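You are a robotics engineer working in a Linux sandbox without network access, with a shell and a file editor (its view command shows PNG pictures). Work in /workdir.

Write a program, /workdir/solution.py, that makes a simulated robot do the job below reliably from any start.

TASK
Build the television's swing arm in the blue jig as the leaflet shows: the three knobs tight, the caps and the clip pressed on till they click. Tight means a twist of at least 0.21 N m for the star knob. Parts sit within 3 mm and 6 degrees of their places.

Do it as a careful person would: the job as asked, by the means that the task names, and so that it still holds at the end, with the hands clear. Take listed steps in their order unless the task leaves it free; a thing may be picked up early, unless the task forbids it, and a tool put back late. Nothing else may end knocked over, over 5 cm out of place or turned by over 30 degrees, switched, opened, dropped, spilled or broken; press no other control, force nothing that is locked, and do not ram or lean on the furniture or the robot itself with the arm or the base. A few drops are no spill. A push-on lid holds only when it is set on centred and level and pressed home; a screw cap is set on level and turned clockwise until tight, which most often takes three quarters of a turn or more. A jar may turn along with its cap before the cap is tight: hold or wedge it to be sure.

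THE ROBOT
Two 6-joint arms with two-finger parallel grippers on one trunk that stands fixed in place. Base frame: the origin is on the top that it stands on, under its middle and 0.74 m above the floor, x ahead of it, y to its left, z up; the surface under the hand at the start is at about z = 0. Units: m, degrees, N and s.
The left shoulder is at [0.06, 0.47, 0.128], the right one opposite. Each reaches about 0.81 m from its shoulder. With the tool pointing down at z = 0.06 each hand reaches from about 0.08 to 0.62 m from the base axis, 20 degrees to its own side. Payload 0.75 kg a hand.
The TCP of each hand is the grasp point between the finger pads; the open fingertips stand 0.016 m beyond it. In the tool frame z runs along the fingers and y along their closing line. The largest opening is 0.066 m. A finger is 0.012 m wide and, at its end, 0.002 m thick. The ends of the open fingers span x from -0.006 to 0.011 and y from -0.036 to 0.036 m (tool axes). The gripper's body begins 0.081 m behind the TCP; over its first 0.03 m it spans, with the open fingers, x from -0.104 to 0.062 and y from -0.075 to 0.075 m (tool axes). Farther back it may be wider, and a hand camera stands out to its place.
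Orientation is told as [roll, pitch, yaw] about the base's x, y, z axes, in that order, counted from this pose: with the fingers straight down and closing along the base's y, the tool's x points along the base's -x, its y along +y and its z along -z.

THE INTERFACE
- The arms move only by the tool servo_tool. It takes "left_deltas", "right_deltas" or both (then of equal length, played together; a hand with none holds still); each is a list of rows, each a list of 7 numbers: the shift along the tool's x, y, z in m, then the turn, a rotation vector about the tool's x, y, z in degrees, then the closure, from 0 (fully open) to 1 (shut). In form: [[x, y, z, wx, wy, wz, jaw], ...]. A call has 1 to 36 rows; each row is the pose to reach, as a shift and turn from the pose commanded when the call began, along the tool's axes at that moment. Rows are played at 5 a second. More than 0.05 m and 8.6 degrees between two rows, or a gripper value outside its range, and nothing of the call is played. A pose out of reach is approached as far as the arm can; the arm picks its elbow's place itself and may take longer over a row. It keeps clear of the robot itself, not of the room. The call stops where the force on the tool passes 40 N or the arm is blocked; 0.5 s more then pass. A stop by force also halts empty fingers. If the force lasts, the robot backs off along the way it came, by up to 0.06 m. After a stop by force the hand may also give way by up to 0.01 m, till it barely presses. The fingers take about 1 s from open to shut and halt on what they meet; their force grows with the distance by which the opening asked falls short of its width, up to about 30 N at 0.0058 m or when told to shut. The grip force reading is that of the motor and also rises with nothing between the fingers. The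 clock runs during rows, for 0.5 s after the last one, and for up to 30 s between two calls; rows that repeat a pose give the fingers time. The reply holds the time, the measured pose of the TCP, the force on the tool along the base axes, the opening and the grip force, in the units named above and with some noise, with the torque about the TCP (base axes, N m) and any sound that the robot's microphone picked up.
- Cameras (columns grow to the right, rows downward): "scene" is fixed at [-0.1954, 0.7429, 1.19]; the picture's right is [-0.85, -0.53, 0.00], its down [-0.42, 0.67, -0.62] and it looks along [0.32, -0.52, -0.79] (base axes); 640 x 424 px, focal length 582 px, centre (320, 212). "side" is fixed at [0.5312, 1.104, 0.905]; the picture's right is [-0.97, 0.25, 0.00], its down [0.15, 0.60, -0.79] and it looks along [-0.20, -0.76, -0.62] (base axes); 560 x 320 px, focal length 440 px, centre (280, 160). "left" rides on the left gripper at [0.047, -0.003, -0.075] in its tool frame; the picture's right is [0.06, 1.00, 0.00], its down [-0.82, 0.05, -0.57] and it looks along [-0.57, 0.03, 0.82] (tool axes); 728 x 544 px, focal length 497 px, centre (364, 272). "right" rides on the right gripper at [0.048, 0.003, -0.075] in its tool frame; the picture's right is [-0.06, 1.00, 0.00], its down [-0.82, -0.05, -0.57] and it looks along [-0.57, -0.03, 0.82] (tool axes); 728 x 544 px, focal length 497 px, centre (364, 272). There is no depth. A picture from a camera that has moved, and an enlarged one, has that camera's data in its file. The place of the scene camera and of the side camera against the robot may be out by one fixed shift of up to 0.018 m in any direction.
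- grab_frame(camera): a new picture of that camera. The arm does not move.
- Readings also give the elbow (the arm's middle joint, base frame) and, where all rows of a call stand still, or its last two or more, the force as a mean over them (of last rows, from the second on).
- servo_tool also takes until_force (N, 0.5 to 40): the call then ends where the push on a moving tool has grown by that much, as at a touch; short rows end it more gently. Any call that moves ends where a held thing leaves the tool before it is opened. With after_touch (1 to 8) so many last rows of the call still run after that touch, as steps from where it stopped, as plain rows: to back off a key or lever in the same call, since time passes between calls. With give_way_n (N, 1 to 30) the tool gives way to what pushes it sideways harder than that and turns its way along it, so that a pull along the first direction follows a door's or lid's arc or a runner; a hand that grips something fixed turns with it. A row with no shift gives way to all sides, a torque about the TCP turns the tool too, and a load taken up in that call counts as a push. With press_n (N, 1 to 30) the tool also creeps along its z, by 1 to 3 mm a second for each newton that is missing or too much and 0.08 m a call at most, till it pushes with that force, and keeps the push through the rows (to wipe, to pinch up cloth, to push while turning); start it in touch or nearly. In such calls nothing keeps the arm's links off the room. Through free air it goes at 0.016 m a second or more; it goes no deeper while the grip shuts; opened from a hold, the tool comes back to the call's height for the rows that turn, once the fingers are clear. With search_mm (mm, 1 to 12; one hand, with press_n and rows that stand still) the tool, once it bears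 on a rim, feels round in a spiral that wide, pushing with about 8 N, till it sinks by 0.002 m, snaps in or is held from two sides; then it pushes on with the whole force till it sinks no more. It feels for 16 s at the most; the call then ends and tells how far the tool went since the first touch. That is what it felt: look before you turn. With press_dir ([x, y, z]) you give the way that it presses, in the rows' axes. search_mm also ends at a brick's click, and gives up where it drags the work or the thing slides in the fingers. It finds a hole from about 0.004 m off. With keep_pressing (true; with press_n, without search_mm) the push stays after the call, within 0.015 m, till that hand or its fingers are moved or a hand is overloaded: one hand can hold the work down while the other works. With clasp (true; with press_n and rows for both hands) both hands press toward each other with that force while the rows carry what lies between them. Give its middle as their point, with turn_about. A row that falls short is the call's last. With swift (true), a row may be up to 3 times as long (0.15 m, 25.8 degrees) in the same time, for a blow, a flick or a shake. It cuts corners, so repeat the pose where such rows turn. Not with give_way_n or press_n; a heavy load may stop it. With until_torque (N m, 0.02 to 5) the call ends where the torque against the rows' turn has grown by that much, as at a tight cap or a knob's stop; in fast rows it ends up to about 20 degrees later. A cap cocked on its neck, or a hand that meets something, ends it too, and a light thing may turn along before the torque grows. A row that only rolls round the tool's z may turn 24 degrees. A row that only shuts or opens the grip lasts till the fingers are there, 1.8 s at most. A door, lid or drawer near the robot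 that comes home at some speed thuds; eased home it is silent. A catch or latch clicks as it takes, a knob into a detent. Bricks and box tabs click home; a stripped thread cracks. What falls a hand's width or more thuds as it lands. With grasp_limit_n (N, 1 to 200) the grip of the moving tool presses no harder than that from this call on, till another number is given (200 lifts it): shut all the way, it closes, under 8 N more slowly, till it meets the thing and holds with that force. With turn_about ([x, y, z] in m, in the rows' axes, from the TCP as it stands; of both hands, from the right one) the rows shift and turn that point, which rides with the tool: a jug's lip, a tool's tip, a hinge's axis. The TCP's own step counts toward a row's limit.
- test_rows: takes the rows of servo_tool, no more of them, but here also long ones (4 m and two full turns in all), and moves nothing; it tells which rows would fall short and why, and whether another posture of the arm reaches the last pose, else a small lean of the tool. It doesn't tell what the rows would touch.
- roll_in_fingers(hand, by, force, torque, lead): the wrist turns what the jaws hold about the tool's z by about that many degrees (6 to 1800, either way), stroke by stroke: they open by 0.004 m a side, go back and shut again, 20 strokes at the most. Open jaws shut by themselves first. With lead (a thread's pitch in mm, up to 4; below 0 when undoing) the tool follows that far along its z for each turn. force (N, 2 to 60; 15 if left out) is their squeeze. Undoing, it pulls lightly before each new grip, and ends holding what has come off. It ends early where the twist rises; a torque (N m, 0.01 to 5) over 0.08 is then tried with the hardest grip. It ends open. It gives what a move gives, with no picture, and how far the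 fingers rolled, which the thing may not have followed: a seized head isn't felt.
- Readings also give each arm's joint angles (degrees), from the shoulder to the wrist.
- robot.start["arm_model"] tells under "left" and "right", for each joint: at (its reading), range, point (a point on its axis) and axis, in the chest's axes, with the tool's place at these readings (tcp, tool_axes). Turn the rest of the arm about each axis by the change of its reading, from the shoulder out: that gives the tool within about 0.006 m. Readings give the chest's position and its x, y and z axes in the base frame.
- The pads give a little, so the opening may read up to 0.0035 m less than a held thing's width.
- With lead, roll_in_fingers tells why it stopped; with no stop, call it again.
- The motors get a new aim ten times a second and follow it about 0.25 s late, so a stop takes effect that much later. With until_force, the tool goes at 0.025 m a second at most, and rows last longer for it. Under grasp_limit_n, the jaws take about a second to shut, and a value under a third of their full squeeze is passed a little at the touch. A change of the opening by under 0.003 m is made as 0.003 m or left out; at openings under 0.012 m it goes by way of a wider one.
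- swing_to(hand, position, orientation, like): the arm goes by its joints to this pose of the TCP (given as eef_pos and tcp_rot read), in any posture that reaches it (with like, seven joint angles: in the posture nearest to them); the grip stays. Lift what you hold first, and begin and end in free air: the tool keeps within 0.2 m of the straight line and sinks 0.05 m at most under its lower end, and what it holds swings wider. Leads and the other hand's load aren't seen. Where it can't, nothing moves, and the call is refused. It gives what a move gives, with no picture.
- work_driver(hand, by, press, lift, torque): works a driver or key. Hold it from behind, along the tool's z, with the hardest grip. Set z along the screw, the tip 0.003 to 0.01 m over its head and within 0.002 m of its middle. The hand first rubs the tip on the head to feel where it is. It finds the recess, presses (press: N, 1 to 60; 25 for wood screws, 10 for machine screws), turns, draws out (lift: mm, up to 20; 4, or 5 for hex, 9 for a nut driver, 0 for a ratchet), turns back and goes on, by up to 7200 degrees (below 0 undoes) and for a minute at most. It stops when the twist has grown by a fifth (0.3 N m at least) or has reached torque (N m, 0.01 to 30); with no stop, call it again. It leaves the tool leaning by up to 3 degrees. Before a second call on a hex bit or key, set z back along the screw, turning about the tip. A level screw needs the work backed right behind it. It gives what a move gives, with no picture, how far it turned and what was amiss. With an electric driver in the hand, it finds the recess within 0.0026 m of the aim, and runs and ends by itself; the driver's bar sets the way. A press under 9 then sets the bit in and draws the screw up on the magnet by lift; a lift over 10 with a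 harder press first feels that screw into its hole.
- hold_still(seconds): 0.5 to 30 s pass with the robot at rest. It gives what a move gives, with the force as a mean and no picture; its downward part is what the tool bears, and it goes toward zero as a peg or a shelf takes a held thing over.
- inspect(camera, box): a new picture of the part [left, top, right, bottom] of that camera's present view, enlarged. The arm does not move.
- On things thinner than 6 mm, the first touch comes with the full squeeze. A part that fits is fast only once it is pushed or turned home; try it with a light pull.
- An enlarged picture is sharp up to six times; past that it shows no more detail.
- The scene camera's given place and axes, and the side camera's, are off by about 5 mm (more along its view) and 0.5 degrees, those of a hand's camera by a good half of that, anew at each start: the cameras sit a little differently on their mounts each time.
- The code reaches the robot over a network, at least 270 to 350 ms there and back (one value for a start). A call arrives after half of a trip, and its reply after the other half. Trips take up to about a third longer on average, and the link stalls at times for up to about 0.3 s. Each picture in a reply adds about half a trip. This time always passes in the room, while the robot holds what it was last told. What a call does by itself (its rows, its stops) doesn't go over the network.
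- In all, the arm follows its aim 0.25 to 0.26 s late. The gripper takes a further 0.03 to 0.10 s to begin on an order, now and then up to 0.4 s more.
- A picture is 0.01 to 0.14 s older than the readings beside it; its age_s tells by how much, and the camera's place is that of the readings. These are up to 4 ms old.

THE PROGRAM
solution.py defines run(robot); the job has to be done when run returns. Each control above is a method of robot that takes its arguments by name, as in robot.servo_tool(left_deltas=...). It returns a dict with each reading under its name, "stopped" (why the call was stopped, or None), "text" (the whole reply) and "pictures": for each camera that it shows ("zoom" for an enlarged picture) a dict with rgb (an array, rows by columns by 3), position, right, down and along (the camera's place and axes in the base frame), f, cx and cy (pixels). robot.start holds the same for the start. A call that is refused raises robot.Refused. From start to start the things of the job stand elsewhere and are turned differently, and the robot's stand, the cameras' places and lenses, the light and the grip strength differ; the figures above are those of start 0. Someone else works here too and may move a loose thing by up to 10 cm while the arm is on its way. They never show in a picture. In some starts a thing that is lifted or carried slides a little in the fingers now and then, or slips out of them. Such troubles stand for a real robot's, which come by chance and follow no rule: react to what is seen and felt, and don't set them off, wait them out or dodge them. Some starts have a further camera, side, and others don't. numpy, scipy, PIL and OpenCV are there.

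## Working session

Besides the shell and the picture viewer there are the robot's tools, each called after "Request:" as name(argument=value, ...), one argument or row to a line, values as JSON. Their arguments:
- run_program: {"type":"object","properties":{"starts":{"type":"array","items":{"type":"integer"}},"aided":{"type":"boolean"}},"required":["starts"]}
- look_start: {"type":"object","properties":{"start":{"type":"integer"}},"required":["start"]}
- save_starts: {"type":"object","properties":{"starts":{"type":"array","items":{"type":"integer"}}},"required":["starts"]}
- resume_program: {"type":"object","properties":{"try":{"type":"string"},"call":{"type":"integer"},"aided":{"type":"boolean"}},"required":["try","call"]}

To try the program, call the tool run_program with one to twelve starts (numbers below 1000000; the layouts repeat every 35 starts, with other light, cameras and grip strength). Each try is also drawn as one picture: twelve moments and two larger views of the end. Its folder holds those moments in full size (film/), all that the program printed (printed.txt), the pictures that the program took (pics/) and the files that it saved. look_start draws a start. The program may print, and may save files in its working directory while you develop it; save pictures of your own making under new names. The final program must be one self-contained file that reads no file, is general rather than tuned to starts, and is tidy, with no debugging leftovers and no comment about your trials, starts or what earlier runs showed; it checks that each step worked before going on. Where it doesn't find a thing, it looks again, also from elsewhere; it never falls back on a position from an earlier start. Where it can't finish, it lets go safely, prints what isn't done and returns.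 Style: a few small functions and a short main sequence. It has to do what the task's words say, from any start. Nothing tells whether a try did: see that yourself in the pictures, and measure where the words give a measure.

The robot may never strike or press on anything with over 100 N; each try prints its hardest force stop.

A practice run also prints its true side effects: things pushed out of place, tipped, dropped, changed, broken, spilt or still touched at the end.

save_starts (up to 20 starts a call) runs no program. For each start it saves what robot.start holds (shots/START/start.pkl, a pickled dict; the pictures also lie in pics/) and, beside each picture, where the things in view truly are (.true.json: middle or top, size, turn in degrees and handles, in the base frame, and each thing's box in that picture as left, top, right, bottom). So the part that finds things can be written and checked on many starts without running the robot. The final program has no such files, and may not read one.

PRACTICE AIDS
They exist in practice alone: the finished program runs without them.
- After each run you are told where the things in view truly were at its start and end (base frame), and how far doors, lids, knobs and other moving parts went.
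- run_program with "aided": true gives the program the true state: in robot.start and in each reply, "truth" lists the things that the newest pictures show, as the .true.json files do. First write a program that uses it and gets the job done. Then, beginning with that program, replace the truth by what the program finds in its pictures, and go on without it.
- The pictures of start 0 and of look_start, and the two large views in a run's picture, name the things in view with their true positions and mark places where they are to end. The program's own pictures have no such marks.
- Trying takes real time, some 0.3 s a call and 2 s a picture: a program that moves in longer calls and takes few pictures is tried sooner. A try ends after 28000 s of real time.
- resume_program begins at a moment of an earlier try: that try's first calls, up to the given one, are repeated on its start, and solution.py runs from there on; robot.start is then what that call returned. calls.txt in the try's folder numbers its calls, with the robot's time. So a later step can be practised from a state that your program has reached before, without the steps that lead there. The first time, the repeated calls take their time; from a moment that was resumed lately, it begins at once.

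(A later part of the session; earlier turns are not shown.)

View /workdir/view/a.png

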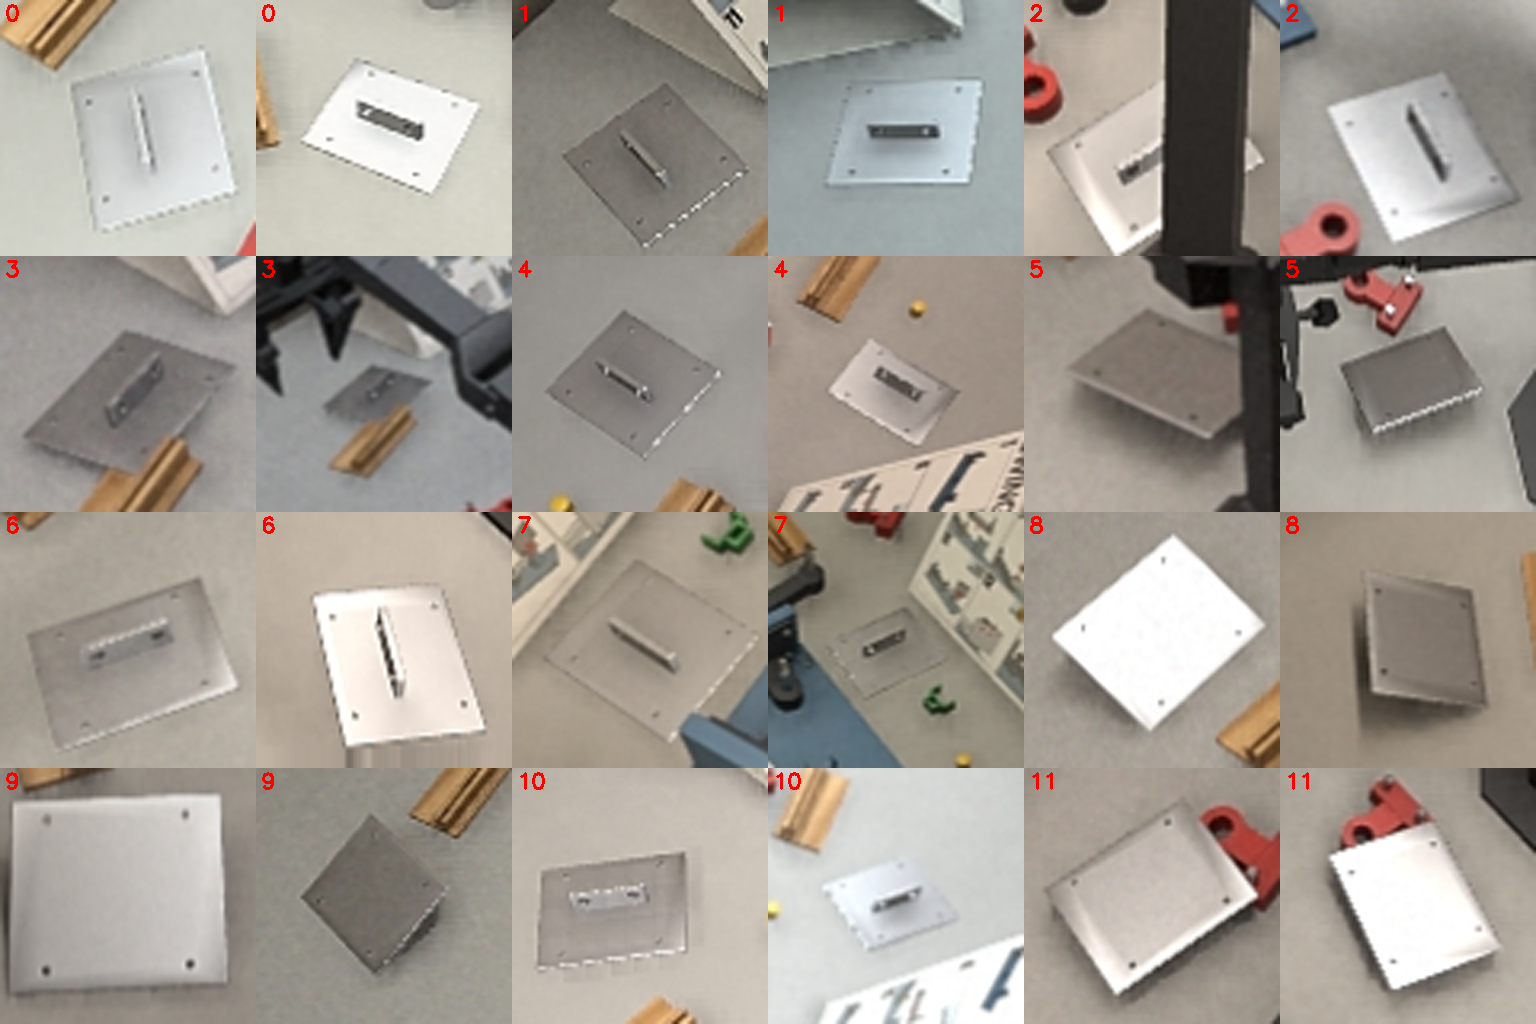

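Request:
save_starts(
  starts=[12,13,14,15,16,17,18,19,20,21,22,23],
)

```text
shots/12: start.pkl, pics/000_scene.true.json, pics/000_right.true.json, pics/000_left.true.json, pics/000_side.true.json
shots/13: start.pkl, pics/000_scene.true.json, pics/000_right.true.json, pics/000_left.true.json, pics/000_side.true.json
shots/14: start.pkl, pics/000_scene.true.json, pics/000_right.true.json, pics/000_left.true.json, pics/000_side.true.json
shots/15: start.pkl, pics/000_scene.true.json, pics/000_right.true.json, pics/000_left.true.json, pics/000_side.true.json
shots/16: start.pkl, pics/000_scene.true.json, pics/000_right.true.json, pics/000_left.true.json, pics/000_side.true.json
shots/17: start.pkl, pics/000_scene.true.json, pics/000_right.true.json, pics/000_left.true.json, pics/000_side.true.json
shots/18: start.pkl, pics/000_scene.true.json, pics/000_right.true.json, pics/000_left.true.json, pics/000_side.true.json
shots/19: start.pkl, pics/000_scene.true.json, pics/000_right.true.json, pics/000_left.true.json, pics/000_side.true.json
shots/20: start.pkl, pics/000_scene.true.json, pics/000_right.true.json, pics/000_left.true.json, pics/000_side.true.json
shots/21: start.pkl, pics/000_scene.true.json, pics/000_right.true.json, pics/000_left.true.json, pics/000_side.true.json
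shots/22: start.pkl, pics/000_scene.true.json, pics/000_right.true.json, pics/000_left.true.json, pics/000_side.true.json
shots/23: start.pkl, pics/000_scene.true.json, pics/000_right.true.json, pics/000_left.true.json, pics/000_side.true.json
```

Request:
save_starts(
  starts=[24,25,26,27,28,29,30,31,32,33,34,35,44],
)

```text
shots/24: start.pkl, pics/000_scene.true.json, pics/000_right.true.json, pics/000_left.true.json, pics/000_side.true.json
shots/25: start.pkl, pics/000_scene.true.json, pics/000_right.true.json, pics/000_left.true.json, pics/000_side.true.json
shots/26: start.pkl, pics/000_scene.true.json, pics/000_right.true.json, pics/000_left.true.json, pics/000_side.true.json
shots/27: start.pkl, pics/000_scene.true.json, pics/000_right.true.json, pics/000_left.true.json, pics/000_side.true.json
shots/28: start.pkl, pics/000_scene.true.json, pics/000_right.true.json, pics/000_left.true.json, pics/000_side.true.json
shots/29: start.pkl, pics/000_scene.true.json, pics/000_right.true.json, pics/000_left.true.json, pics/000_side.true.json
shots/30: start.pkl, pics/000_scene.true.json, pics/000_right.true.json, pics/000_left.true.json, pics/000_side.true.json
shots/31: start.pkl, pics/000_scene.true.json, pics/000_right.true.json, pics/000_left.true.json, pics/000_side.true.json
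shots/32: start.pkl, pics/000_scene.true.json, pics/000_right.true.json, pics/000_left.true.json, pics/000_side.true.json
shots/33: start.pkl, pics/000_scene.true.json, pics/000_right.true.json, pics/000_left.true.json, pics/000_side.true.json
shots/34: start.pkl, pics/000_scene.true.json, pics/000_right.true.json, pics/000_left.true.json, pics/000_side.true.json
shots/35: start.pkl, pics/000_scene.true.json, pics/000_right.true.json, pics/000_left.true.json, pics/000_side.true.json
shots/44: start.pkl, pics/000_scene.true.json, pics/000_right.true.json, pics/000_left.true.json, pics/000_side.true.json
```

```bash
cd /workdir && python3 -c "
import json,glob,os,pickle
import numpy as np
for i in list(range(36))+[44]:
    t=json.load(open(f'shots/{i}/pics/000_scene.true.json'))
    s=pickle.load(open(f'shots/{i}/start.pkl','rb'))
    d={x['name']:x for x in t['things']}
    x=d['television plate']
    odd=[(y['name'],y['tilt'],y['foot_top_z']) for y in t['things'] if y['name']!='television plate' and (y['tilt']>1 or (y['foot_top_z'][0]>0.001 and 'washer' not in y['name']))]
    print(i,len(t['things']),'S' if 'side' in s['pictures'] else '-',x['centre'],x['yaw'],x['tilt'],x['foot_top_z'],odd, s['pictures']['left']['f'], s['pictures']['scene']['position'].round(2), s['left_eef_pos'][:2],s['arm_model']['left']['point'][0][:2])
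"
```

```text
0 16 S [0.348, 0.418, 0.013] -131.0 90 [0.0, 0.026] [] 497.0 [-0.2   0.74  1.19] [0.2887, 0.0337] [0.06, 0.47]
1 16 S [0.599, 0.355, 0.013] -103.0 90 [0.0, 0.026] [] 497.0 [-0.04  0.62  0.96] [0.2817, 0.0719] [0.06, 0.47]
2 16 S [0.239, 0.391, 0.013] -6.0 90 [0.0, 0.026] [] 497.0 [-0.38  0.63  1.14] [0.3458, 0.0799] [0.06, 0.47]
3 16 S [0.553, 0.167, 0.017] 105.0 90 [0.0, 0.033] [] 497.0 [-0.18  0.56  0.86] [0.3004, 0.4699] [0.06, 0.47]
4 16 S [0.586, 0.342, 0.013] -95.0 90 [0.0, 0.026] [] 497.0 [-0.02  0.62  0.99] [0.332, 0.1253] [0.06, 0.47]
5 16 S [0.25, 0.394, 0.011] -77.0 114 [-0.02, 0.042] [] 497.0 [-0.37  0.8   1.07] [0.3956, 0.4697] [0.06, 0.47]
6 16 S [0.302, 0.496, 0.013] 151.0 90 [0.0, 0.026] [] 497.0 [-0.39  0.89  0.99] [0.3002, 0.4705] [0.06, 0.47]
7 16 S [0.425, 0.207, 0.013] -94.0 90 [0.0, 0.026] [] 497.0 [-0.06  0.49  0.95] [0.2997, 0.47] [0.06, 0.47]
8 16 S [0.586, 0.481, 0.015] -178.0 61 [-0.02, 0.05] [] 497.0 [-0.26  0.91  1.06] [0.3215, 0.1496] [0.06, 0.47]
9 16 S [0.524, 0.542, 0.011] 74.0 114 [-0.02, 0.042] [] 497.0 [0.6  0.92 0.69] [0.2877, 0.0416] [0.06, 0.47]
10 16 S [0.585, 0.365, 0.013] 139.0 90 [0.0, 0.026] [] 497.0 [-0.29  0.72  1.22] [0.2808, 0.0766] [0.06, 0.47]
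11 16 S [0.284, 0.468, 0.013] 164.0 91 [0.0, 0.026] [] 497.0 [-0.23  0.79  1.19] [0.3378, 0.1087] [0.06, 0.47]
12 16 S [0.157, 0.147, 0.013] 4.0 90 [0.0, 0.026] [] 497.0 [-0.29  0.6   0.86] [0.2997, 0.4704] [0.06, 0.47]
13 16 S [0.358, 0.319, 0.011] -90.0 114 [-0.02, 0.042] [] 497.0 [-0.15  0.54  0.85] [0.3413, 0.0978] [0.06, 0.47]
14 16 S [0.409, 0.752, 0.011] 70.0 114 [-0.02, 0.042] [] 497.0 [-0.21  0.71  1.02] [0.3563, 0.3243] [0.06, 0.47]
15 16 S [0.313, 0.263, 0.011] -44.0 114 [-0.02, 0.042] [] 497.0 [-0.53  0.72  1.01] [0.3398, 0.1013] [0.06, 0.47]
16 16 S [0.499, 0.307, 0.017] 40.0 106 [-0.02, 0.054] [] 497.0 [-0.12  0.88  1.09] [0.3002, 0.4704] [0.06, 0.47]
17 16 S [0.457, 0.402, 0.011] -109.0 114 [-0.02, 0.042] [] 497.0 [-0.41 -0.56  0.69] [0.3082, 0.1744] [0.06, 0.47]
18 16 S [0.485, 0.352, 0.013] 8.0 90 [0.0, 0.026] [] 497.0 [-0.4   1.    0.97] [0.3176, 0.1579] [0.06, 0.47]
19 16 S [0.491, 0.202, 0.015] -150.0 61 [-0.02, 0.05] [] 497.0 [-0.07  0.61  0.94] [0.2894, 0.0269] [0.06, 0.47]
20 16 S [0.445, 0.277, 0.017] 155.0 95 [0.0, 0.034] [] 497.0 [ 0.66 -0.55  0.93] [0.2885, 0.0354] [0.06, 0.47]
21 16 S [0.651, 0.266, 0.013] 161.0 90 [0.0, 0.026] [] 497.0 [ 0.16 -0.64  1.03] [0.2892, 0.0321] [0.06, 0.47]
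22 16 S [0.335, 0.235, 0.011] 133.0 114 [-0.02, 0.042] [] 497.0 [-0.21  0.69  1.2 ] [0.3963, 0.4697] [0.06, 0.47]
23 16 S [0.302, 0.356, 0.015] 83.0 61 [-0.02, 0.05] [] 497.0 [-0.23  0.42  0.99] [0.3002, 0.4697] [0.06, 0.47]
24 16 S [0.639, 0.55, 0.017] 160.0 92 [0.0, 0.033] [] 497.0 [-0.68 -0.31  1.  ] [0.3711, 0.2727] [0.06, 0.47]
25 16 S [0.575, 0.513, 0.013] 163.0 90 [0.0, 0.026] [] 497.0 [0.56 0.86 0.85] [0.2982, 0.1924] [0.06, 0.47]
26 16 S [0.431, 0.458, 0.013] 178.0 86 [-0.003, 0.029] [] 497.0 [-0.2   0.98  1.13] [0.3243, 0.1437] [0.06, 0.47]
27 16 S [0.404, 0.406, 0.015] -147.0 61 [-0.02, 0.05] [] 497.0 [-0.24  0.58  1.25] [0.3961, 0.4706] [0.06, 0.47]
28 16 S [0.565, 0.294, 0.017] 148.0 88 [0.0, 0.033] [] 497.0 [ 0.13 -0.55  0.96] [0.343, 0.0903] [0.06, 0.47]
29 16 S [0.383, 0.481, 0.015] 132.0 61 [-0.02, 0.05] [] 497.0 [-0.17  0.74  1.24] [0.2876, 0.0425] [0.06, 0.47]
30 16 S [0.599, 0.459, 0.013] 158.0 90 [0.0, 0.026] [] 497.0 [-0.06  0.89  1.18] [0.3324, 0.1232] [0.06, 0.47]
31 16 S [0.525, 0.338, 0.013] -32.0 90 [0.0, 0.026] [] 497.0 [-0.14  0.63  1.26] [0.2879, 0.0397] [0.06, 0.47]
32 16 S [0.299, 0.419, 0.015] 95.0 61 [-0.02, 0.05] [] 497.0 [0.66 1.22 1.03] [0.2949, 0.1972] [0.06, 0.47]
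33 16 S [0.16, 0.615, 0.013] -30.0 90 [0.0, 0.026] [] 497.0 [-0.29 -0.4   0.81] [0.2987, 0.1916] [0.06, 0.47]
34 16 S [0.564, 0.336, 0.013] 162.0 90 [0.0, 0.026] [] 497.0 [-0.41  0.95  0.94] [0.3494, 0.0612] [0.06, 0.47]
35 16 S [0.348, 0.418, 0.013] -131.0 90 [0.0, 0.026] [] 497.0 [-0.2   1.04  1.49] [0.3002, 0.4696] [0.06, 0.47]
44 16 S [0.523, 0.543, 0.011] 74.0 114 [-0.02, 0.042] [] 497.0 [0.08 0.73 0.91] [0.3504, 0.0585] [0.06, 0.47]
```

```bash
cd /workdir && cat > solution.py <<'EOF'
import os, sys, time
def run(robot):
    print(os.getcwd(), os.listdir('.'), sys.version, os.cpu_count())
    print([m for m in dir(robot) if not m.startswith('_')])
    for box in ([95,35,290,230],[100,90,200,170],[165,45,265,125],[125,150,225,230],[190,105,290,185],[220,140,380,290]):
        t=time.time()
        r=robot.inspect(camera='scene',box=box)
        p=r['pictures']['zoom']
        print(time.time()-t, list(r.keys()), {k:(v if k!='rgb' else v.shape) for k,v in p.items()})
    print(r['text'])
    print(r.get('truth'))
EOF
```

```text
(no output)
```

Request:
run_program(
  starts=[3],
  aided=true,
)

```text
start 3: the program ran to its end; ended at 3 s after 6 calls; force stops 0; side effects: none; picture: runs/005_start3/film.png
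truly, at the start (base frame, m): nylon washer middle [0.255, -0.441, 0.02], turned 74.0 degrees; flanged bush middle [0.427, -0.522, 0.012], turned 40.0 degrees; long arm middle [0.144, 0.049, 0.035], turned -144.0 degrees; steel washer middle [0.317, -0.458, 0.02], turned 74.0 degrees; nylon washer middle [0.237, -0.502, 0.02], turned 74.0 degrees; flanged bush middle [0.465, -0.45, 0.012], turned 78.0 degrees; short arm middle [0.106, 0.242, 0.035], turned 77.0 degrees; steel washer middle [0.299, -0.52, 0.02], turned 74.0 degrees; nylon washer middle [0.22, -0.564, 0.02], turned 74.0 degrees; flanged bush middle [0.535, -0.541, 0.012], turned -115.0 degrees; swivel head middle [0.255, 0.27, 0.02], turned 75.0 degrees; steel washer middle [0.282, -0.581, 0.02], turned 74.0 degrees; television plate middle [0.553, 0.167, 0.017], turned 105.0 degrees; star knob middle [0.214, -0.243, 0.009], turned 88.0 degrees; star knob middle [0.436, -0.207, 0.009], turned 148.0 degrees; star knob middle [0.478, -0.374, 0.009], turned 167.0 degrees
truly, at the end (base frame, m): nylon washer middle [0.255, -0.441, 0.02], turned 74.0 degrees; flanged bush middle [0.427, -0.522, 0.012], turned 40.0 degrees; long arm middle [0.144, 0.049, 0.035], turned -144.0 degrees; steel washer middle [0.317, -0.458, 0.02], turned 74.0 degrees; nylon washer middle [0.237, -0.502, 0.02], turned 74.0 degrees; flanged bush middle [0.465, -0.45, 0.012], turned 78.0 degrees; short arm middle [0.106, 0.242, 0.035], turned 77.0 degrees; steel washer middle [0.299, -0.52, 0.02], turned 74.0 degrees; nylon washer middle [0.22, -0.564, 0.02], turned 74.0 degrees; flanged bush middle [0.535, -0.541, 0.012], turned -115.0 degrees; swivel head middle [0.255, 0.27, 0.02], turned 75.0 degrees; steel washer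 middle [0.282, -0.581, 0.02], turned 74.0 degrees; television plate middle [0.553, 0.167, 0.017], turned 105.0 degrees; star knob middle [0.214, -0.243, 0.009], turned 88.0 degrees; star knob middle [0.436, -0.207, 0.009], turned 148.0 degrees; star knob middle [0.478, -0.374, 0.009], turned 167.0 degrees
96,  0.    ]), 'down': array([-0.3874,  0.5889, -0.7093]), 'along': array([ 0.3898, -0.5926, -0.7049]), 'f': 1415.4, 'cx': 376.5, 'cy': 203.5, 'age_s': 0.109, 'rgb': (424, 640, 3)}
2.83 times; it has an f, cx and cy of its own
[{'name': 'nylon washer', 'centre': [0.255, -0.441, 0.02], 'size': [0.032, 0.032, 0.004], 'yaw': 74.0, 'tilt': 0, 'foot_top_z': [0.018, 0.022]}, {'name': 'flanged bush', 'centre': [0.427, -0.522, 0.012], 'size': [0.028, 0.028, 0.023], 'yaw': 40.0, 'tilt': 0, 'foot_top_z': [0.0, 0.023]}, {'name': 'long arm', 'centre': [0.144, 0.049, 0.035], 'size': [0.174, 0.034, 0.07], 'yaw': -144.0, 'tilt': 0, 'foot_top_z': [0.0, 0.071]}, {'name': 'steel washer', 'centre': [0.317, -0.458, 0.02], 'size': [0.03, 0.03, 0.004], 'yaw': 74.0, 'tilt': 0, 'foot_top_z': [0.018, 0.022]}, {'name': 'nylon washer', 'centre': [0.237, -0.502, 0.02], 'size': [0.032, 0.032, 0.004], 'yaw': 74.0, 'tilt': 0, 'foot_top_z': [0.018, 0.022]}, {'name': 'flanged bush', 'centre': [0.465, -0.45, 0.012], 'size': [0.028, 0.028, 0.023], 'yaw': 78.0, 'tilt': 0, 'foot_top_z': [0.0, 0.023]}, {'name': 'short arm', 'centre': [0.106, 0.242, 0.035], 'size': [0.144, 0.034, 0.07], 'yaw': 77.0, 'tilt': 0, 'foot_top_z': [0.0, 0.071]}, {'name': 'steel washer', 'centre': [0.299, -0.52, 0.02], 'size': [0.03, 0.03, 0.004], 'yaw': 74.0, 'tilt': 0, 'foot_top_z': [0.018, 0.022]}, {'name': 'nylon washer', 'centre': [0.22, -0.564, 0.02], 'size': [0.032, 0.032, 0.004], 'yaw': 74.0, 'tilt': 0, 'foot_top_z': [0.018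, 0.022]}, {'name': 'flanged bush', 'centre': [0.535, -0.541, 0.012], 'size': [0.028, 0.028, 0.023], 'yaw': -115.0, 'tilt': 0, 'foot_top_z': [0.0, 0.023]}, {'name': 'swivel head', 'centre': [0.255, 0.27, 0.02], 'size': [0.075, 0.056, 0.039], 'yaw': 75.0, 'tilt': 0, 'foot_top_z': [0.0, 0.039]}, {'name': 'steel washer', 'centre': [0.282, -0.581, 0.02], 'size': [0.03, 0.03, 0.004], 'yaw': 74.0, 'tilt': 0, 'foot_top_z': [0.018, 0.022]}, {'name': 'television plate', 'centre': [0.553, 0.167, 0.017], 'size': [0.026, 0.114, 0.096], 'yaw': 105.0, 'tilt': 90, 'foot_top_z': [0.0, 0.033]}, {'name': 'star knob', 'centre': [0.214, -0.243, 0.009], 'size': [0.033, 0.033, 0.017], 'yaw': 88.0, 'tilt': 0, 'foot_top_z': [0.0, 0.017]}, {'name': 'star knob', 'centre': [0.436, -0.207, 0.009], 'size': [0.033, 0.033, 0.017], 'yaw': 148.0, 'tilt': 0, 'foot_top_z': [0.0, 0.017]}, {'name': 'star knob', 'centre': [0.478, -0.374, 0.009], 'size': [0.033, 0.033, 0.017], 'yaw': 167.0, 'tilt': 0, 'foot_top_z': [0.0, 0.017]}]
```

```bash
cd /workdir && ls runs/005_start3 runs/005_start3/*/ && head -c 1300 runs/005_start3/printed.txt; cat runs/005_start3/calls.txt; python3 -c "
import cv2,glob,numpy as np
f=sorted(glob.glob('runs/005_start3/pics/*zoom*.png'))
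ims=[cv2.imread(x) for x in f];print([i.shape for i in ims])
a=[cv2.resize(i,(800,640),interpolation=cv2.INTER_CUBIC) for i in ims[1:5]]
cv2.imwrite('view/a.png',np.vstack([np.hstack(a[:2]),np.hstack(a[2:])]))
"
```

```text
runs/005_start3:
calls.txt
film
film.png
pics
printed.txt
solution.py

runs/005_start3/film/:
00_0s.png
01_0s.png
02_0s.png
03_0s.png
04_0s.png
05_0s.png
06_3s.png
07_3s.png
08_3s.png
09_3s.png
10_3s.png
11_3s.png

runs/005_start3/pics/:
000_left.json
000_left.png
000_right.json
000_right.png
000_scene.json
000_scene.png
000_side.json
000_side.png
001_zoom.json
001_zoom.png
002_zoom.json
002_zoom.png
003_zoom.json
003_zoom.png
004_zoom.json
004_zoom.png
005_zoom.json
005_zoom.png
006_zoom.json
006_zoom.png
/workdir/runs/005_start3 ['.link', 'solution.py', 'printed.txt', 'pics'] 3.13.15 (main, Aug  5 2026, 12:25:43) [GCC 15.3.0] 2
['Refused', 'start']
0.4890904426574707 ['stopped', 'text', '2.17 times; it has an f, cx and cy of its own', 'truth', 'pictures'] {'position': array([-0.1775,  0.5649,  0.8617]), 'right': array([-0.8354, -0.5496,  0.    ]), 'down': array([-0.3874,  0.5889, -0.7093]), 'along': array([ 0.3898, -0.5926, -0.7049]), 'f': 1088.7, 'cx': 597.2, 'cy': 384.9, 'age_s': 0.104, 'rgb': (424, 640, 3)}
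0.4785299301147461 ['stopped', 'text', '5.30 times; it has an f, cx and cy of its own', 'truth', 'pictures'] {'position': array([-0.1775,  0.5649,  0.8617]), 'right': array([-0.8354, -0.5496,  0.    ]), 'down': array([-0.3874,  0.5889, -0.7093]), 'along': array([ 0.3898, -0.5926, -0.7049]), 'f': 2653.8, 'cx': 1221.0, 'cy': 646.6, 'age_s': 0.119, 'rgb': (424, 640, 3)}
0.515296220779419 ['stopped', 'text', '5.30 times; it has an f, cx and cy of its own', 'truth', 'pictures'] {'position': array([-0.1775,  0.5649,  0.8617]), 'right': array([-0.8354, -0.5496,  0.    ]), 'down': array([-0.3874,  0.5889, -0.7093]), 'along': array([ 0.3898, -0.5926, -0.7049]), 'f': 2653.8, 'cx': 876.5, 'cy': 885.1, 'age_s': 0.118, 'rgb': (424, 640, 3)}
0.45103979110717773 ['stopped', 'text', '5.30 1 0.2 s inspect
2 0.8 s inspect
3 1.4 s inspect
4 1.9 s inspect
5 2.5 s inspect
6 3.0 s inspect
[(424, 640, 3), (424, 640, 3), (424, 640, 3), (424, 640, 3), (424, 640, 3), (424, 640, 3)]
```

View /workdir/view/a.png

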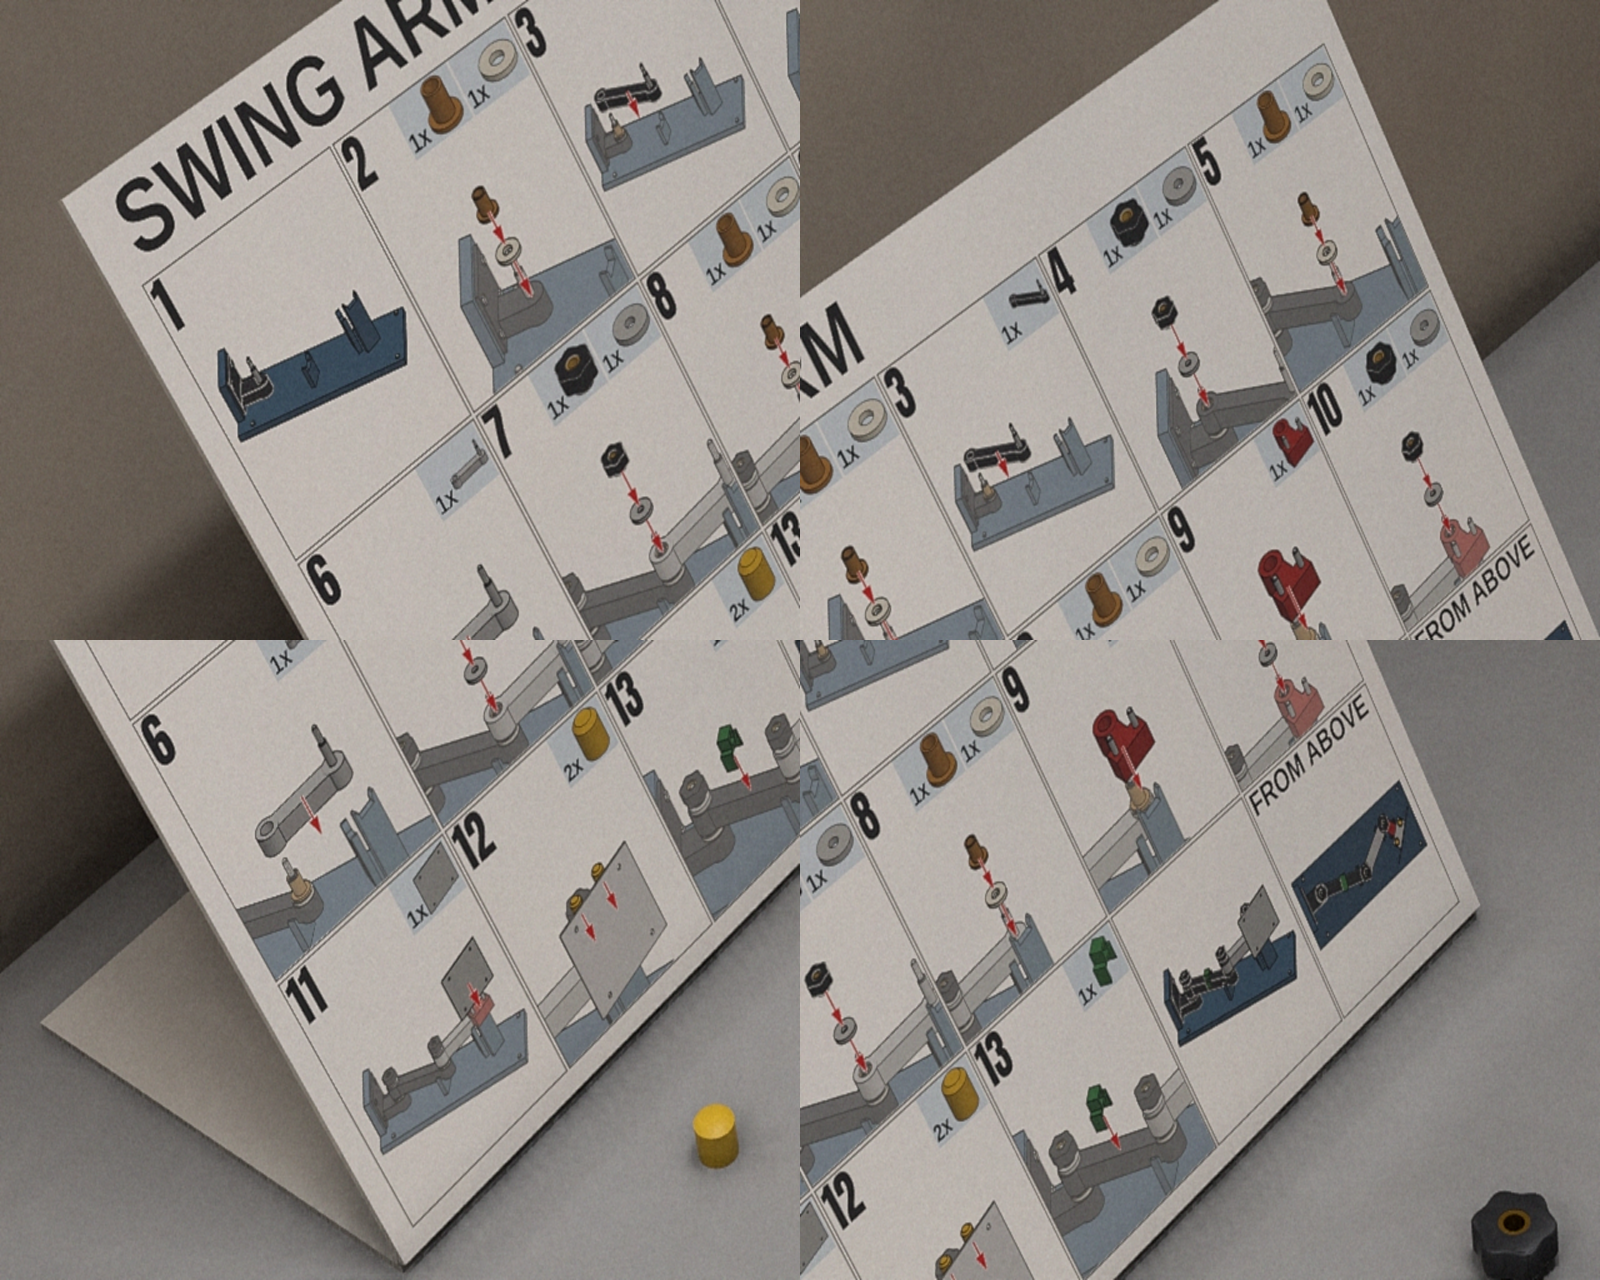

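```bash
cd /workdir && mkdir -p dev
cat > dev/base.py <<'EOF'
import time, pickle
import numpy as np, cv2
from scipy.spatial.transform import Rotation as Rot
R0=np.diag([-1.,1,-1])
def rpy(r,p,y): return Rot.from_euler('xyz',[r,p,y],degrees=True).as_matrix()@R0
LOG=[]
def strip(r):
    d={k:v for k,v in r.items() if k not in('pictures','text')}
    d['pictures']={c:{k:v for k,v in p.items() if k!='rgb'} for c,p in r.get('pictures',{}).items()}
    return d
class Arm:
    def __init__(s,robot,side):
        s.robot,s.side=robot,side; s.take(robot.start); s.cp,s.cR=s.p.copy(),s.R.copy()
    def take(s,r):
        s.r=r; s.p=np.array(r[s.side+'_eef_pos']); s.R=rpy(*r[s.side+'_tcp_rot']); s.q=np.array(r[s.side+'_joint angles']); s.F=np.array(r[s.side+'_ft_force']); s.w=r[s.side+'_width']
    jaw=0
    def move(s,p=None,R=None,jaw=None,step=0.03,hold=0,**kw):
        p=s.cp if p is None else np.array(p,float); R=s.cR if R is None else R
        if jaw is not None: s.jaw=jaw
        d=s.cR.T@(p-s.cp); w=Rot.from_matrix(s.cR.T@R).as_rotvec(degrees=True)
        n=max(1,int(np.ceil(max(np.linalg.norm(d)/step,np.linalg.norm(w)/7))))
        rows=[[*map(float,d*k/n),*map(float,w*k/n),s.jaw] for k in range(1,n+1)]
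        rows+=rows[-1:]*hold
        t=time.time()
        r=s.robot.servo_tool(**{s.side+'_deltas':rows},**kw); s.take(r); s.cp,s.cR=p,R
        print('mv',s.side,len(rows),'rt %.1f'%(time.time()-t),'t',r['clock'],'cmd',p.round(4),'err',((s.p-p)*1e3).round(1),Rot.from_matrix(s.R@R.T).as_rotvec(degrees=True).round(1),'F',s.F,'w',s.w,r['stopped'],list(r['pictures']))
        LOG.append(('mv',s.side,p,R,strip(r)))
        return r
    def snap(s,name):
        t=time.time()
        r=s.robot.grab_frame(camera=s.side)
        cv2.imwrite(name+'.png',r['pictures'][s.side]['rgb'][...,::-1])
        LOG.append(('snap',s.side,name,strip(s.r),strip(r)))
        print('snap',name,'rt %.1f'%(time.time()-t))
        return r
def save(robot): pickle.dump((strip(robot.start),LOG),open('log.pkl','wb'))
EOF
cat > solution.py <<'EOF'
import sys; sys.path.insert(0,'/workdir/dev')
from base import *
def run(robot):
    L=Arm(robot,'left'); L.cp=np.array([0.3,0.47,0.26]); L.cR=rpy(0,0,0)
    r=L.move([0.25,0.2,0.26]); print(r['text'])
    r=L.snap('a'); print(r['text'], r.keys())
    print(robot.test_rows(left_deltas=[[-0.6,0,0,0,0,0,0]])['text'])
    k=0
    for tgt,dist,yaw,pitch in [((0.32,-0.02,0),0.40,0,25),((0.32,-0.02,0),0.36,-40,10),((0.32,-0.02,0),0.36,-90,0),((0.32,-0.02,0),0.38,-90,25),((0.32,-0.02,0),0.36,-140,15),((0.32,-0.02,0),0.36,40,15),((0.32,0.02,0),0.36,90,25),
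        ((0.32,0.12,0.03),0.18,0,0),((0.32,0.12,0.03),0.18,70,0),((0.32,0.12,0.03),0.18,-70,0),((0.32,0.12,0.03),0.18,0,-25),((0.32,-0.14,0.04),0.2,-60,0),((0.32,-0.14,0.04),0.2,0,0),((0.32,-0.14,0.04),0.2,-120,0)]:
        R=rpy(0,pitch,yaw); c=np.array(tgt)-dist*R@np.array([-0.57,0.03,0.82]); p=c-R@np.array([0.047,-0.003,-0.075])
        L.move(p,R,hold=2); L.snap('j%02d'%k); k+=1
    L.move([0.3,0.1,0.15],rpy(0,0,-50),hold=2)
    for ax in range(3):
        for d in [1]*5+[-1]*8+[1]*3:
            e=np.zeros(3); e[ax]=d*0.001
            L.move(L.cp+e)
    save(robot)
EOF
```

```text
(no output)
```

Request:
run_program(
  starts=[3],
  aided=true,
)

```text
start 3: the program ran to its end; ended at 116 s after 80 calls; force stops 0; side effects: none; picture: runs/006_start3/film.png
truly, at the start (base frame, m): nylon washer middle [0.255, -0.441, 0.02], turned 74.0 degrees; flanged bush middle [0.427, -0.522, 0.012], turned 40.0 degrees; long arm middle [0.144, 0.049, 0.035], turned -144.0 degrees; steel washer middle [0.317, -0.458, 0.02], turned 74.0 degrees; nylon washer middle [0.237, -0.502, 0.02], turned 74.0 degrees; flanged bush middle [0.465, -0.45, 0.012], turned 78.0 degrees; short arm middle [0.106, 0.242, 0.035], turned 77.0 degrees; steel washer middle [0.299, -0.52, 0.02], turned 74.0 degrees; nylon washer middle [0.22, -0.564, 0.02], turned 74.0 degrees; flanged bush middle [0.535, -0.541, 0.012], turned -115.0 degrees; swivel head middle [0.255, 0.27, 0.02], turned 75.0 degrees; steel washer middle [0.282, -0.581, 0.02], turned 74.0 degrees; television plate middle [0.553, 0.167, 0.017], turned 105.0 degrees; star knob middle [0.214, -0.243, 0.009], turned 88.0 degrees; star knob middle [0.436, -0.207, 0.009], turned 148.0 degrees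; star knob middle [0.478, -0.374, 0.009], turned 167.0 degrees
truly, at the end (base frame, m): nylon washer middle [0.255, -0.441, 0.02], turned 74.0 degrees; flanged bush middle [0.427, -0.522, 0.012], turned 40.0 degrees; long arm middle [0.144, 0.049, 0.035], turned -144.0 degrees; steel washer middle [0.317, -0.458, 0.02], turned 74.0 degrees; nylon washer middle [0.237, -0.502, 0.02], turned 74.0 degrees; flanged bush middle [0.465, -0.45, 0.012], turned 78.0 degrees; short arm middle [0.106, 0.242, 0.035], turned 77.0 degrees; steel washer middle [0.299, -0.52, 0.02], turned 74.0 degrees; nylon washer middle [0.22, -0.564, 0.02], turned 74.0 degrees; flanged bush middle [0.535, -0.541, 0.012], turned -115.0 degrees; swivel head middle [0.255, 0.27, 0.02], turned 75.0 degrees; steel washer middle [0.282, -0.581, 0.02], turned 74.0 degrees; television plate middle [0.553, 0.167, 0.017], turned 105.0 degrees; star knob middle [0.214, -0.243, 0.009], turned 88.0 degrees; star knob middle [0.436, -0.207, 0.009], turned 148.0 degrees; star knob middle [0.478, -0.374, 0.009], turned 167.0 degrees
] err [ 30.6 147.   47.1] [  0.6 -14.7  -0.2] F [-4.   6.  -4.4] w 0.066 None []
mv left 1 rt 0.4 t 96.5 cmd [0.3   0.098 0.15 ] err [ 30.6 146.   47.1] [  0.6 -14.7  -0.2] F [ 0.3  1.7 -2.4] w 0.066 None []
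mv left 1 rt 0.4 t 97.6 cmd [0.3   0.099 0.15 ] err [ 30.6 145.   47.1] [  0.6 -14.7  -0.2] F [ 0.5 -1.7 -0.7] w 0.066 None []
mv left 1 rt 0.4 t 98.7 cmd [0.3  0.1  0.15] err [ 30.6 144.   47.1] [  0.6 -14.7  -0.2] F [ 0.3 -1.7 -1.1] w 0.066 None []
mv left 1 rt 0.5 t 99.8 cmd [0.3   0.1   0.151] err [ 30.6 144.   46. ] [  0.6 -14.8  -0.2] F [ 1.3 -1.6 -2. ] w 0.066 None []
mv left 1 rt 0.4 t 100.8 cmd [0.3   0.1   0.152] err [ 30.6 144.   45. ] [  0.6 -14.7  -0.2] F [ 0.5 -0.1 -4.4] w 0.066 None []
mv left 1 rt 0.4 t 101.9 cmd [0.3   0.1   0.153] err [ 30.2 144.5  43.9] [  0.8 -14.6  -0.2] F [-1.2 -0.3 -5.8] w 0.066 None []
mv left 1 rt 0.4 t 102.9 cmd [0.3   0.1   0.154] err [ 29.9 145.   43.3] [  0.9 -14.5  -0.1] F [-0.4  1.9 -6. ] w 0.066 None []
mv left 1 rt 0.4 t 104.0 cmd [0.3   0.1   0.155] err [ 29.7 145.2  43. ] [  1.  -14.5  -0.1] F [-0.4  2.3 -6.5] w 0.066 None []
mv left 1 rt 0.5 t 105.1 cmd [0.3   0.1   0.154] err [ 29.8 145.   44.4] [  1.  -14.5  -0.1] F [ 0.3  2.2 -4.9] w 0.066 None []
mv left 1 rt 0.4 t 106.2 cmd [0.3   0.1   0.153] err [ 29.8 145.   45.4] [  1.  -14.5  -0.1] F [ 0.2 -0.3 -2. ] w 0.066 None []
mv left 1 rt 0.4 t 107.2 cmd [0.3   0.1   0.152] err [ 30.  144.8  46.4] [  0.9 -14.5  -0.1] F [ 2.3 -1.4  0.5] w 0.066 None []
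mv left 1 rt 0.4 t 108.3 cmd [0.3   0.1   0.151] err [ 30.7 144.4  47.5] [  0.7 -14.7  -0.1] F [ 1.9 -1.2  2.1] w 0.066 None []
mv left 1 rt 0.4 t 109.3 cmd [0.3  0.1  0.15] err [ 31.1 143.7  48.7] [  0.6 -14.8  -0.2] F [ 3.8 -4.8  3.4] w 0.066 None []
mv left 1 rt 0.4 t 110.4 cmd [0.3   0.1   0.149] err [ 31.4 143.3  49.8] [  0.5 -15.   -0.1] F [ 2.  -3.4  3.6] w 0.066 None []
mv left 1 rt 0.5 t 111.5 cmd [0.3   0.1   0.148] err [ 31.7 143.1  50.5] [  0.4 -15.1  -0.2] F [ 5.1 -4.4  4.7] w 0.066 None []
mv left 1 rt 0.4 t 112.6 cmd [0.3   0.1   0.147] err [ 31.8 142.8  50.7] [  0.4 -15.1  -0.2] F [ 3.9 -4.3  5. ] w 0.066 None []
mv left 1 rt 0.4 t 113.6 cmd [0.3   0.1   0.148] err [ 31.8 142.8  49.7] [  0.4 -15.1  -0.2] F [ 1.8 -1.8  1.2] w 0.066 None []
mv left 1 rt 0.4 t 114.7 cmd [0.3   0.1   0.149] err [ 31.8 142.8  48.7] [  0.4 -15.1  -0.2] F [ 2.1 -2.2  0.8] w 0.066 None []
mv left 1 rt 0.4 t 115.7 cmd [0.3  0.1  0.15] err [ 31.6 143.1  47.6] [  0.5 -15.   -0.2] F [ 0.4 -1.9 -2. ] w 0.066 None []
```

```bash
cd /workdir && grep -v '^snap j' runs/006_start3/printed.txt | head -40 | cut -c1-330; ls runs/006_start3/pics | wc -l
```

```text
mv left 10 rt 1.3 t 2.7 cmd [0.25 0.2  0.26] err [-0.1  2.4 65.1] [ 0.2  0.2 -0.1] F [-5.4  9.3 -9.1] w 0.066 None []
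clock: 2.7
left_eef_pos: [0.2499, 0.2024, 0.3251]
left_tcp_rot: [0.2, 0.2, -0.1]
left_ft_force: [-5.4, 9.3, -9.1]
left_moment: [-0.27, -0.13, -0.04]
left_width: 0.066
left_grasp_force: 0.0
left_joint angles: [54.6, -2.9, 0.0, 74.6, 0.0, 108.6, 54.5]
left_elbow: [0.0859, 0.4342, 0.431]
right_eef_pos: [0.2841, -0.3076, 0.346]
right_tcp_rot: [-0.3, 0.4, 0.1]
right_ft_force: [1.8, 0.0, 2.9]
right_moment: [-0.15, 0.22, -0.01]
right_width: 0.066
right_grasp_force: 0.0
right_joint angles: [36.0, -11.2, 0.0, 79.4, 0.0, 112.4, 35.8]
right_elbow: [0.0601, -0.4701, 0.434]
left joints allow a turn about the tool's z of: [230.0, -120.0]
chest position: [-0.0, 0.0, 0.128]
chest axes: [[1.0, 0.0, 0.0], [0.0, 1.0, 0.0], [0.0, 0.0, 1.0]]
snap a rt 0.7
taken dict_keys(['stopped', 'text', 'taken', 'truth', 'pictures'])
left hand would fall short: row 1 (row 1: joint 5 at its end (1 is at the shoulder); short by 0.426 m and 0.0 degrees; no clear posture reaches the last pose from here)
mv left 10 rt 0.8 t 5.4 cmd [ 0.2629 -0.029   0.3058] err [ -7.5 144.6  35.8] [  0.3 -15.9   0. ] F [ -9.2  15.6 -14.1] w 0.066 None []
mv left 9 rt 1.3 t 8.6 cmd [0.2249 0.0496 0.2443] err [ 10.7 141.8  21.6] [  1.4 -15.   -0.1] F [  5.9 -11.7   6. ] w 0.066 None []
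mv left 10 rt 1.3 t 12.1 cmd [0.3122 0.1382 0.2202] err [ 14.  141.9  46.7] [  0.9 -14.9  -0. ] F [ 7.6 -7.5  5.8] w 0.066 None []
mv left 7 rt 1.1 t 14.9 cmd [0.3116 0.0337 0.2861] err [ -4.3 145.3  48.3] [  0.1 -15.4   0.1] F [ -6.7  14.9 -13. ] w 0.066 None []
mv left 10 rt 1.3 t 18.4 cmd [0.3884 0.0476 0.2536] err [  2.5 138.6  59.9] [  1.5 -14.5  -0.2] F [  9.4 -14.7   9.3] w 0.066 None []
mv left 28 rt 2.9 t 25.4 cmd [ 0.2516 -0.0876  0.2536] err [  7.8 140.4  20.6] [  1.8 -14.8  -0.6] F [  8.7 -16.5   8.7] w 0.066 None []
mv left 10 rt 1.4 t 28.9 cmd [ 0.3278 -0.0303  0.2664] err [  0.9 140.6  43.5] [  1.4 -14.7  -0.7] F [  8.1 -11.    7.9] w 0.066 None []
mv left 16 rt 1.9 t 33.5 cmd [0.2644 0.1176 0.1026] err [ 45.2 144.4  38.6] [  1.  -14.7   0.2] F [ 8.4 -7.   2.6] w 0.066 None []
mv left 13 rt 1.6 t 37.5 cmd [0.3032 0.0669 0.1026] err [ 42.8 146.9  52.9] [  0.1 -15.5  -0.3] F [-5.4  8.3 -3.7] w 0.066 None []
mv left 23 rt 2.5 t 43.5 cmd [0.2987 0.1714 0.1026] err [ 44.  142.7  48.1] [  0.5 -14.8  -0. ] F [ 7.5 -6.5  1.5] w 0.066 None []
mv left 13 rt 1.6 t 47.6 cmd [0.2389 0.1176 0.0723] err [ 55.3 144.6  40.6] [ -0.5 -15.7  -0. ] F [1.1 2.5 1.3] w 0.066 None []
mv left 12 rt 1.5 t 51.4 cmd [ 0.2839 -0.0835  0.129 ] err [ 38.4 146.6  45.8] [  0.6 -15.7  -0. ] F [-6.1 14.4 -4.5] w 0.066 None []
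mv left 11 rt 1.4 t 55.1 cmd [ 0.253 -0.143  0.129] err [ 39.2 145.7  36.6] [  0.7 -15.3  -0.4] F [-5.3 17.8 -5.5] w 0.066 None []
mv left 20 rt 2.2 t 60.5 cmd [ 0.3509 -0.0805  0.129 ] err [ 33.7 142.2  44.8] [  2.2 -14.2  -0.5] F [ 0.2 -1.4 -4.9] w 0.066 None []
mv left 12 rt 1.5 t 64.4 cmd [0.3  0.1  0.15] err [ 31.9 142.6  45.4] [  1.  -14.5  -0.5] F [ 7.7 -8.7  4.4] w 0.066 None []
mv left 1 rt 0.4 t 65.4 cmd [0.301 0.1   0.15 ] err [ 31.2 142.8  45.3] [  1.  -14.6  -0.4] F [ 6.4 -7.9  2.9] w 0.066 None []
38
```

```bash
cd /workdir && cat > dev/mont.py <<'EOF'
import sys, cv2, numpy as np
def mont(files,cols=3,w=520,out='/workdir/view/a.png',labels=None):
    ims=[]
    for n,f in enumerate(files):
        im=cv2.imread(f) if isinstance(f,str) else f
        im=cv2.resize(im,(w,int(w*im.shape[0]/im.shape[1])),interpolation=cv2.INTER_AREA if w<im.shape[1] else cv2.INTER_CUBIC)
        t=labels[n] if labels else (f.split('/')[-1][:-4] if isinstance(f,str) else '')
        cv2.putText(im,str(t),(4,16),0,0.5,(0,0,255),1); ims.append(im)
    h=max(i.shape[0] for i in ims)
    ims=[np.pad(i,((0,h-i.shape[0]),(0,0),(0,0))) for i in ims]
    while len(ims)%cols: ims.append(ims[0]*0)
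    cv2.imwrite(out,np.vstack([np.hstack(ims[k:k+cols]) for k in range(0,len(ims),cols)]))
if __name__=='__main__': mont(sys.argv[3:],int(sys.argv[1]),int(sys.argv[2]))
EOF
python3 dev/mont.py 2 728 runs/006_start3/j0{3,4}.png runs/006_start3/j1{1,2}.png
```

```text
(no output)
```

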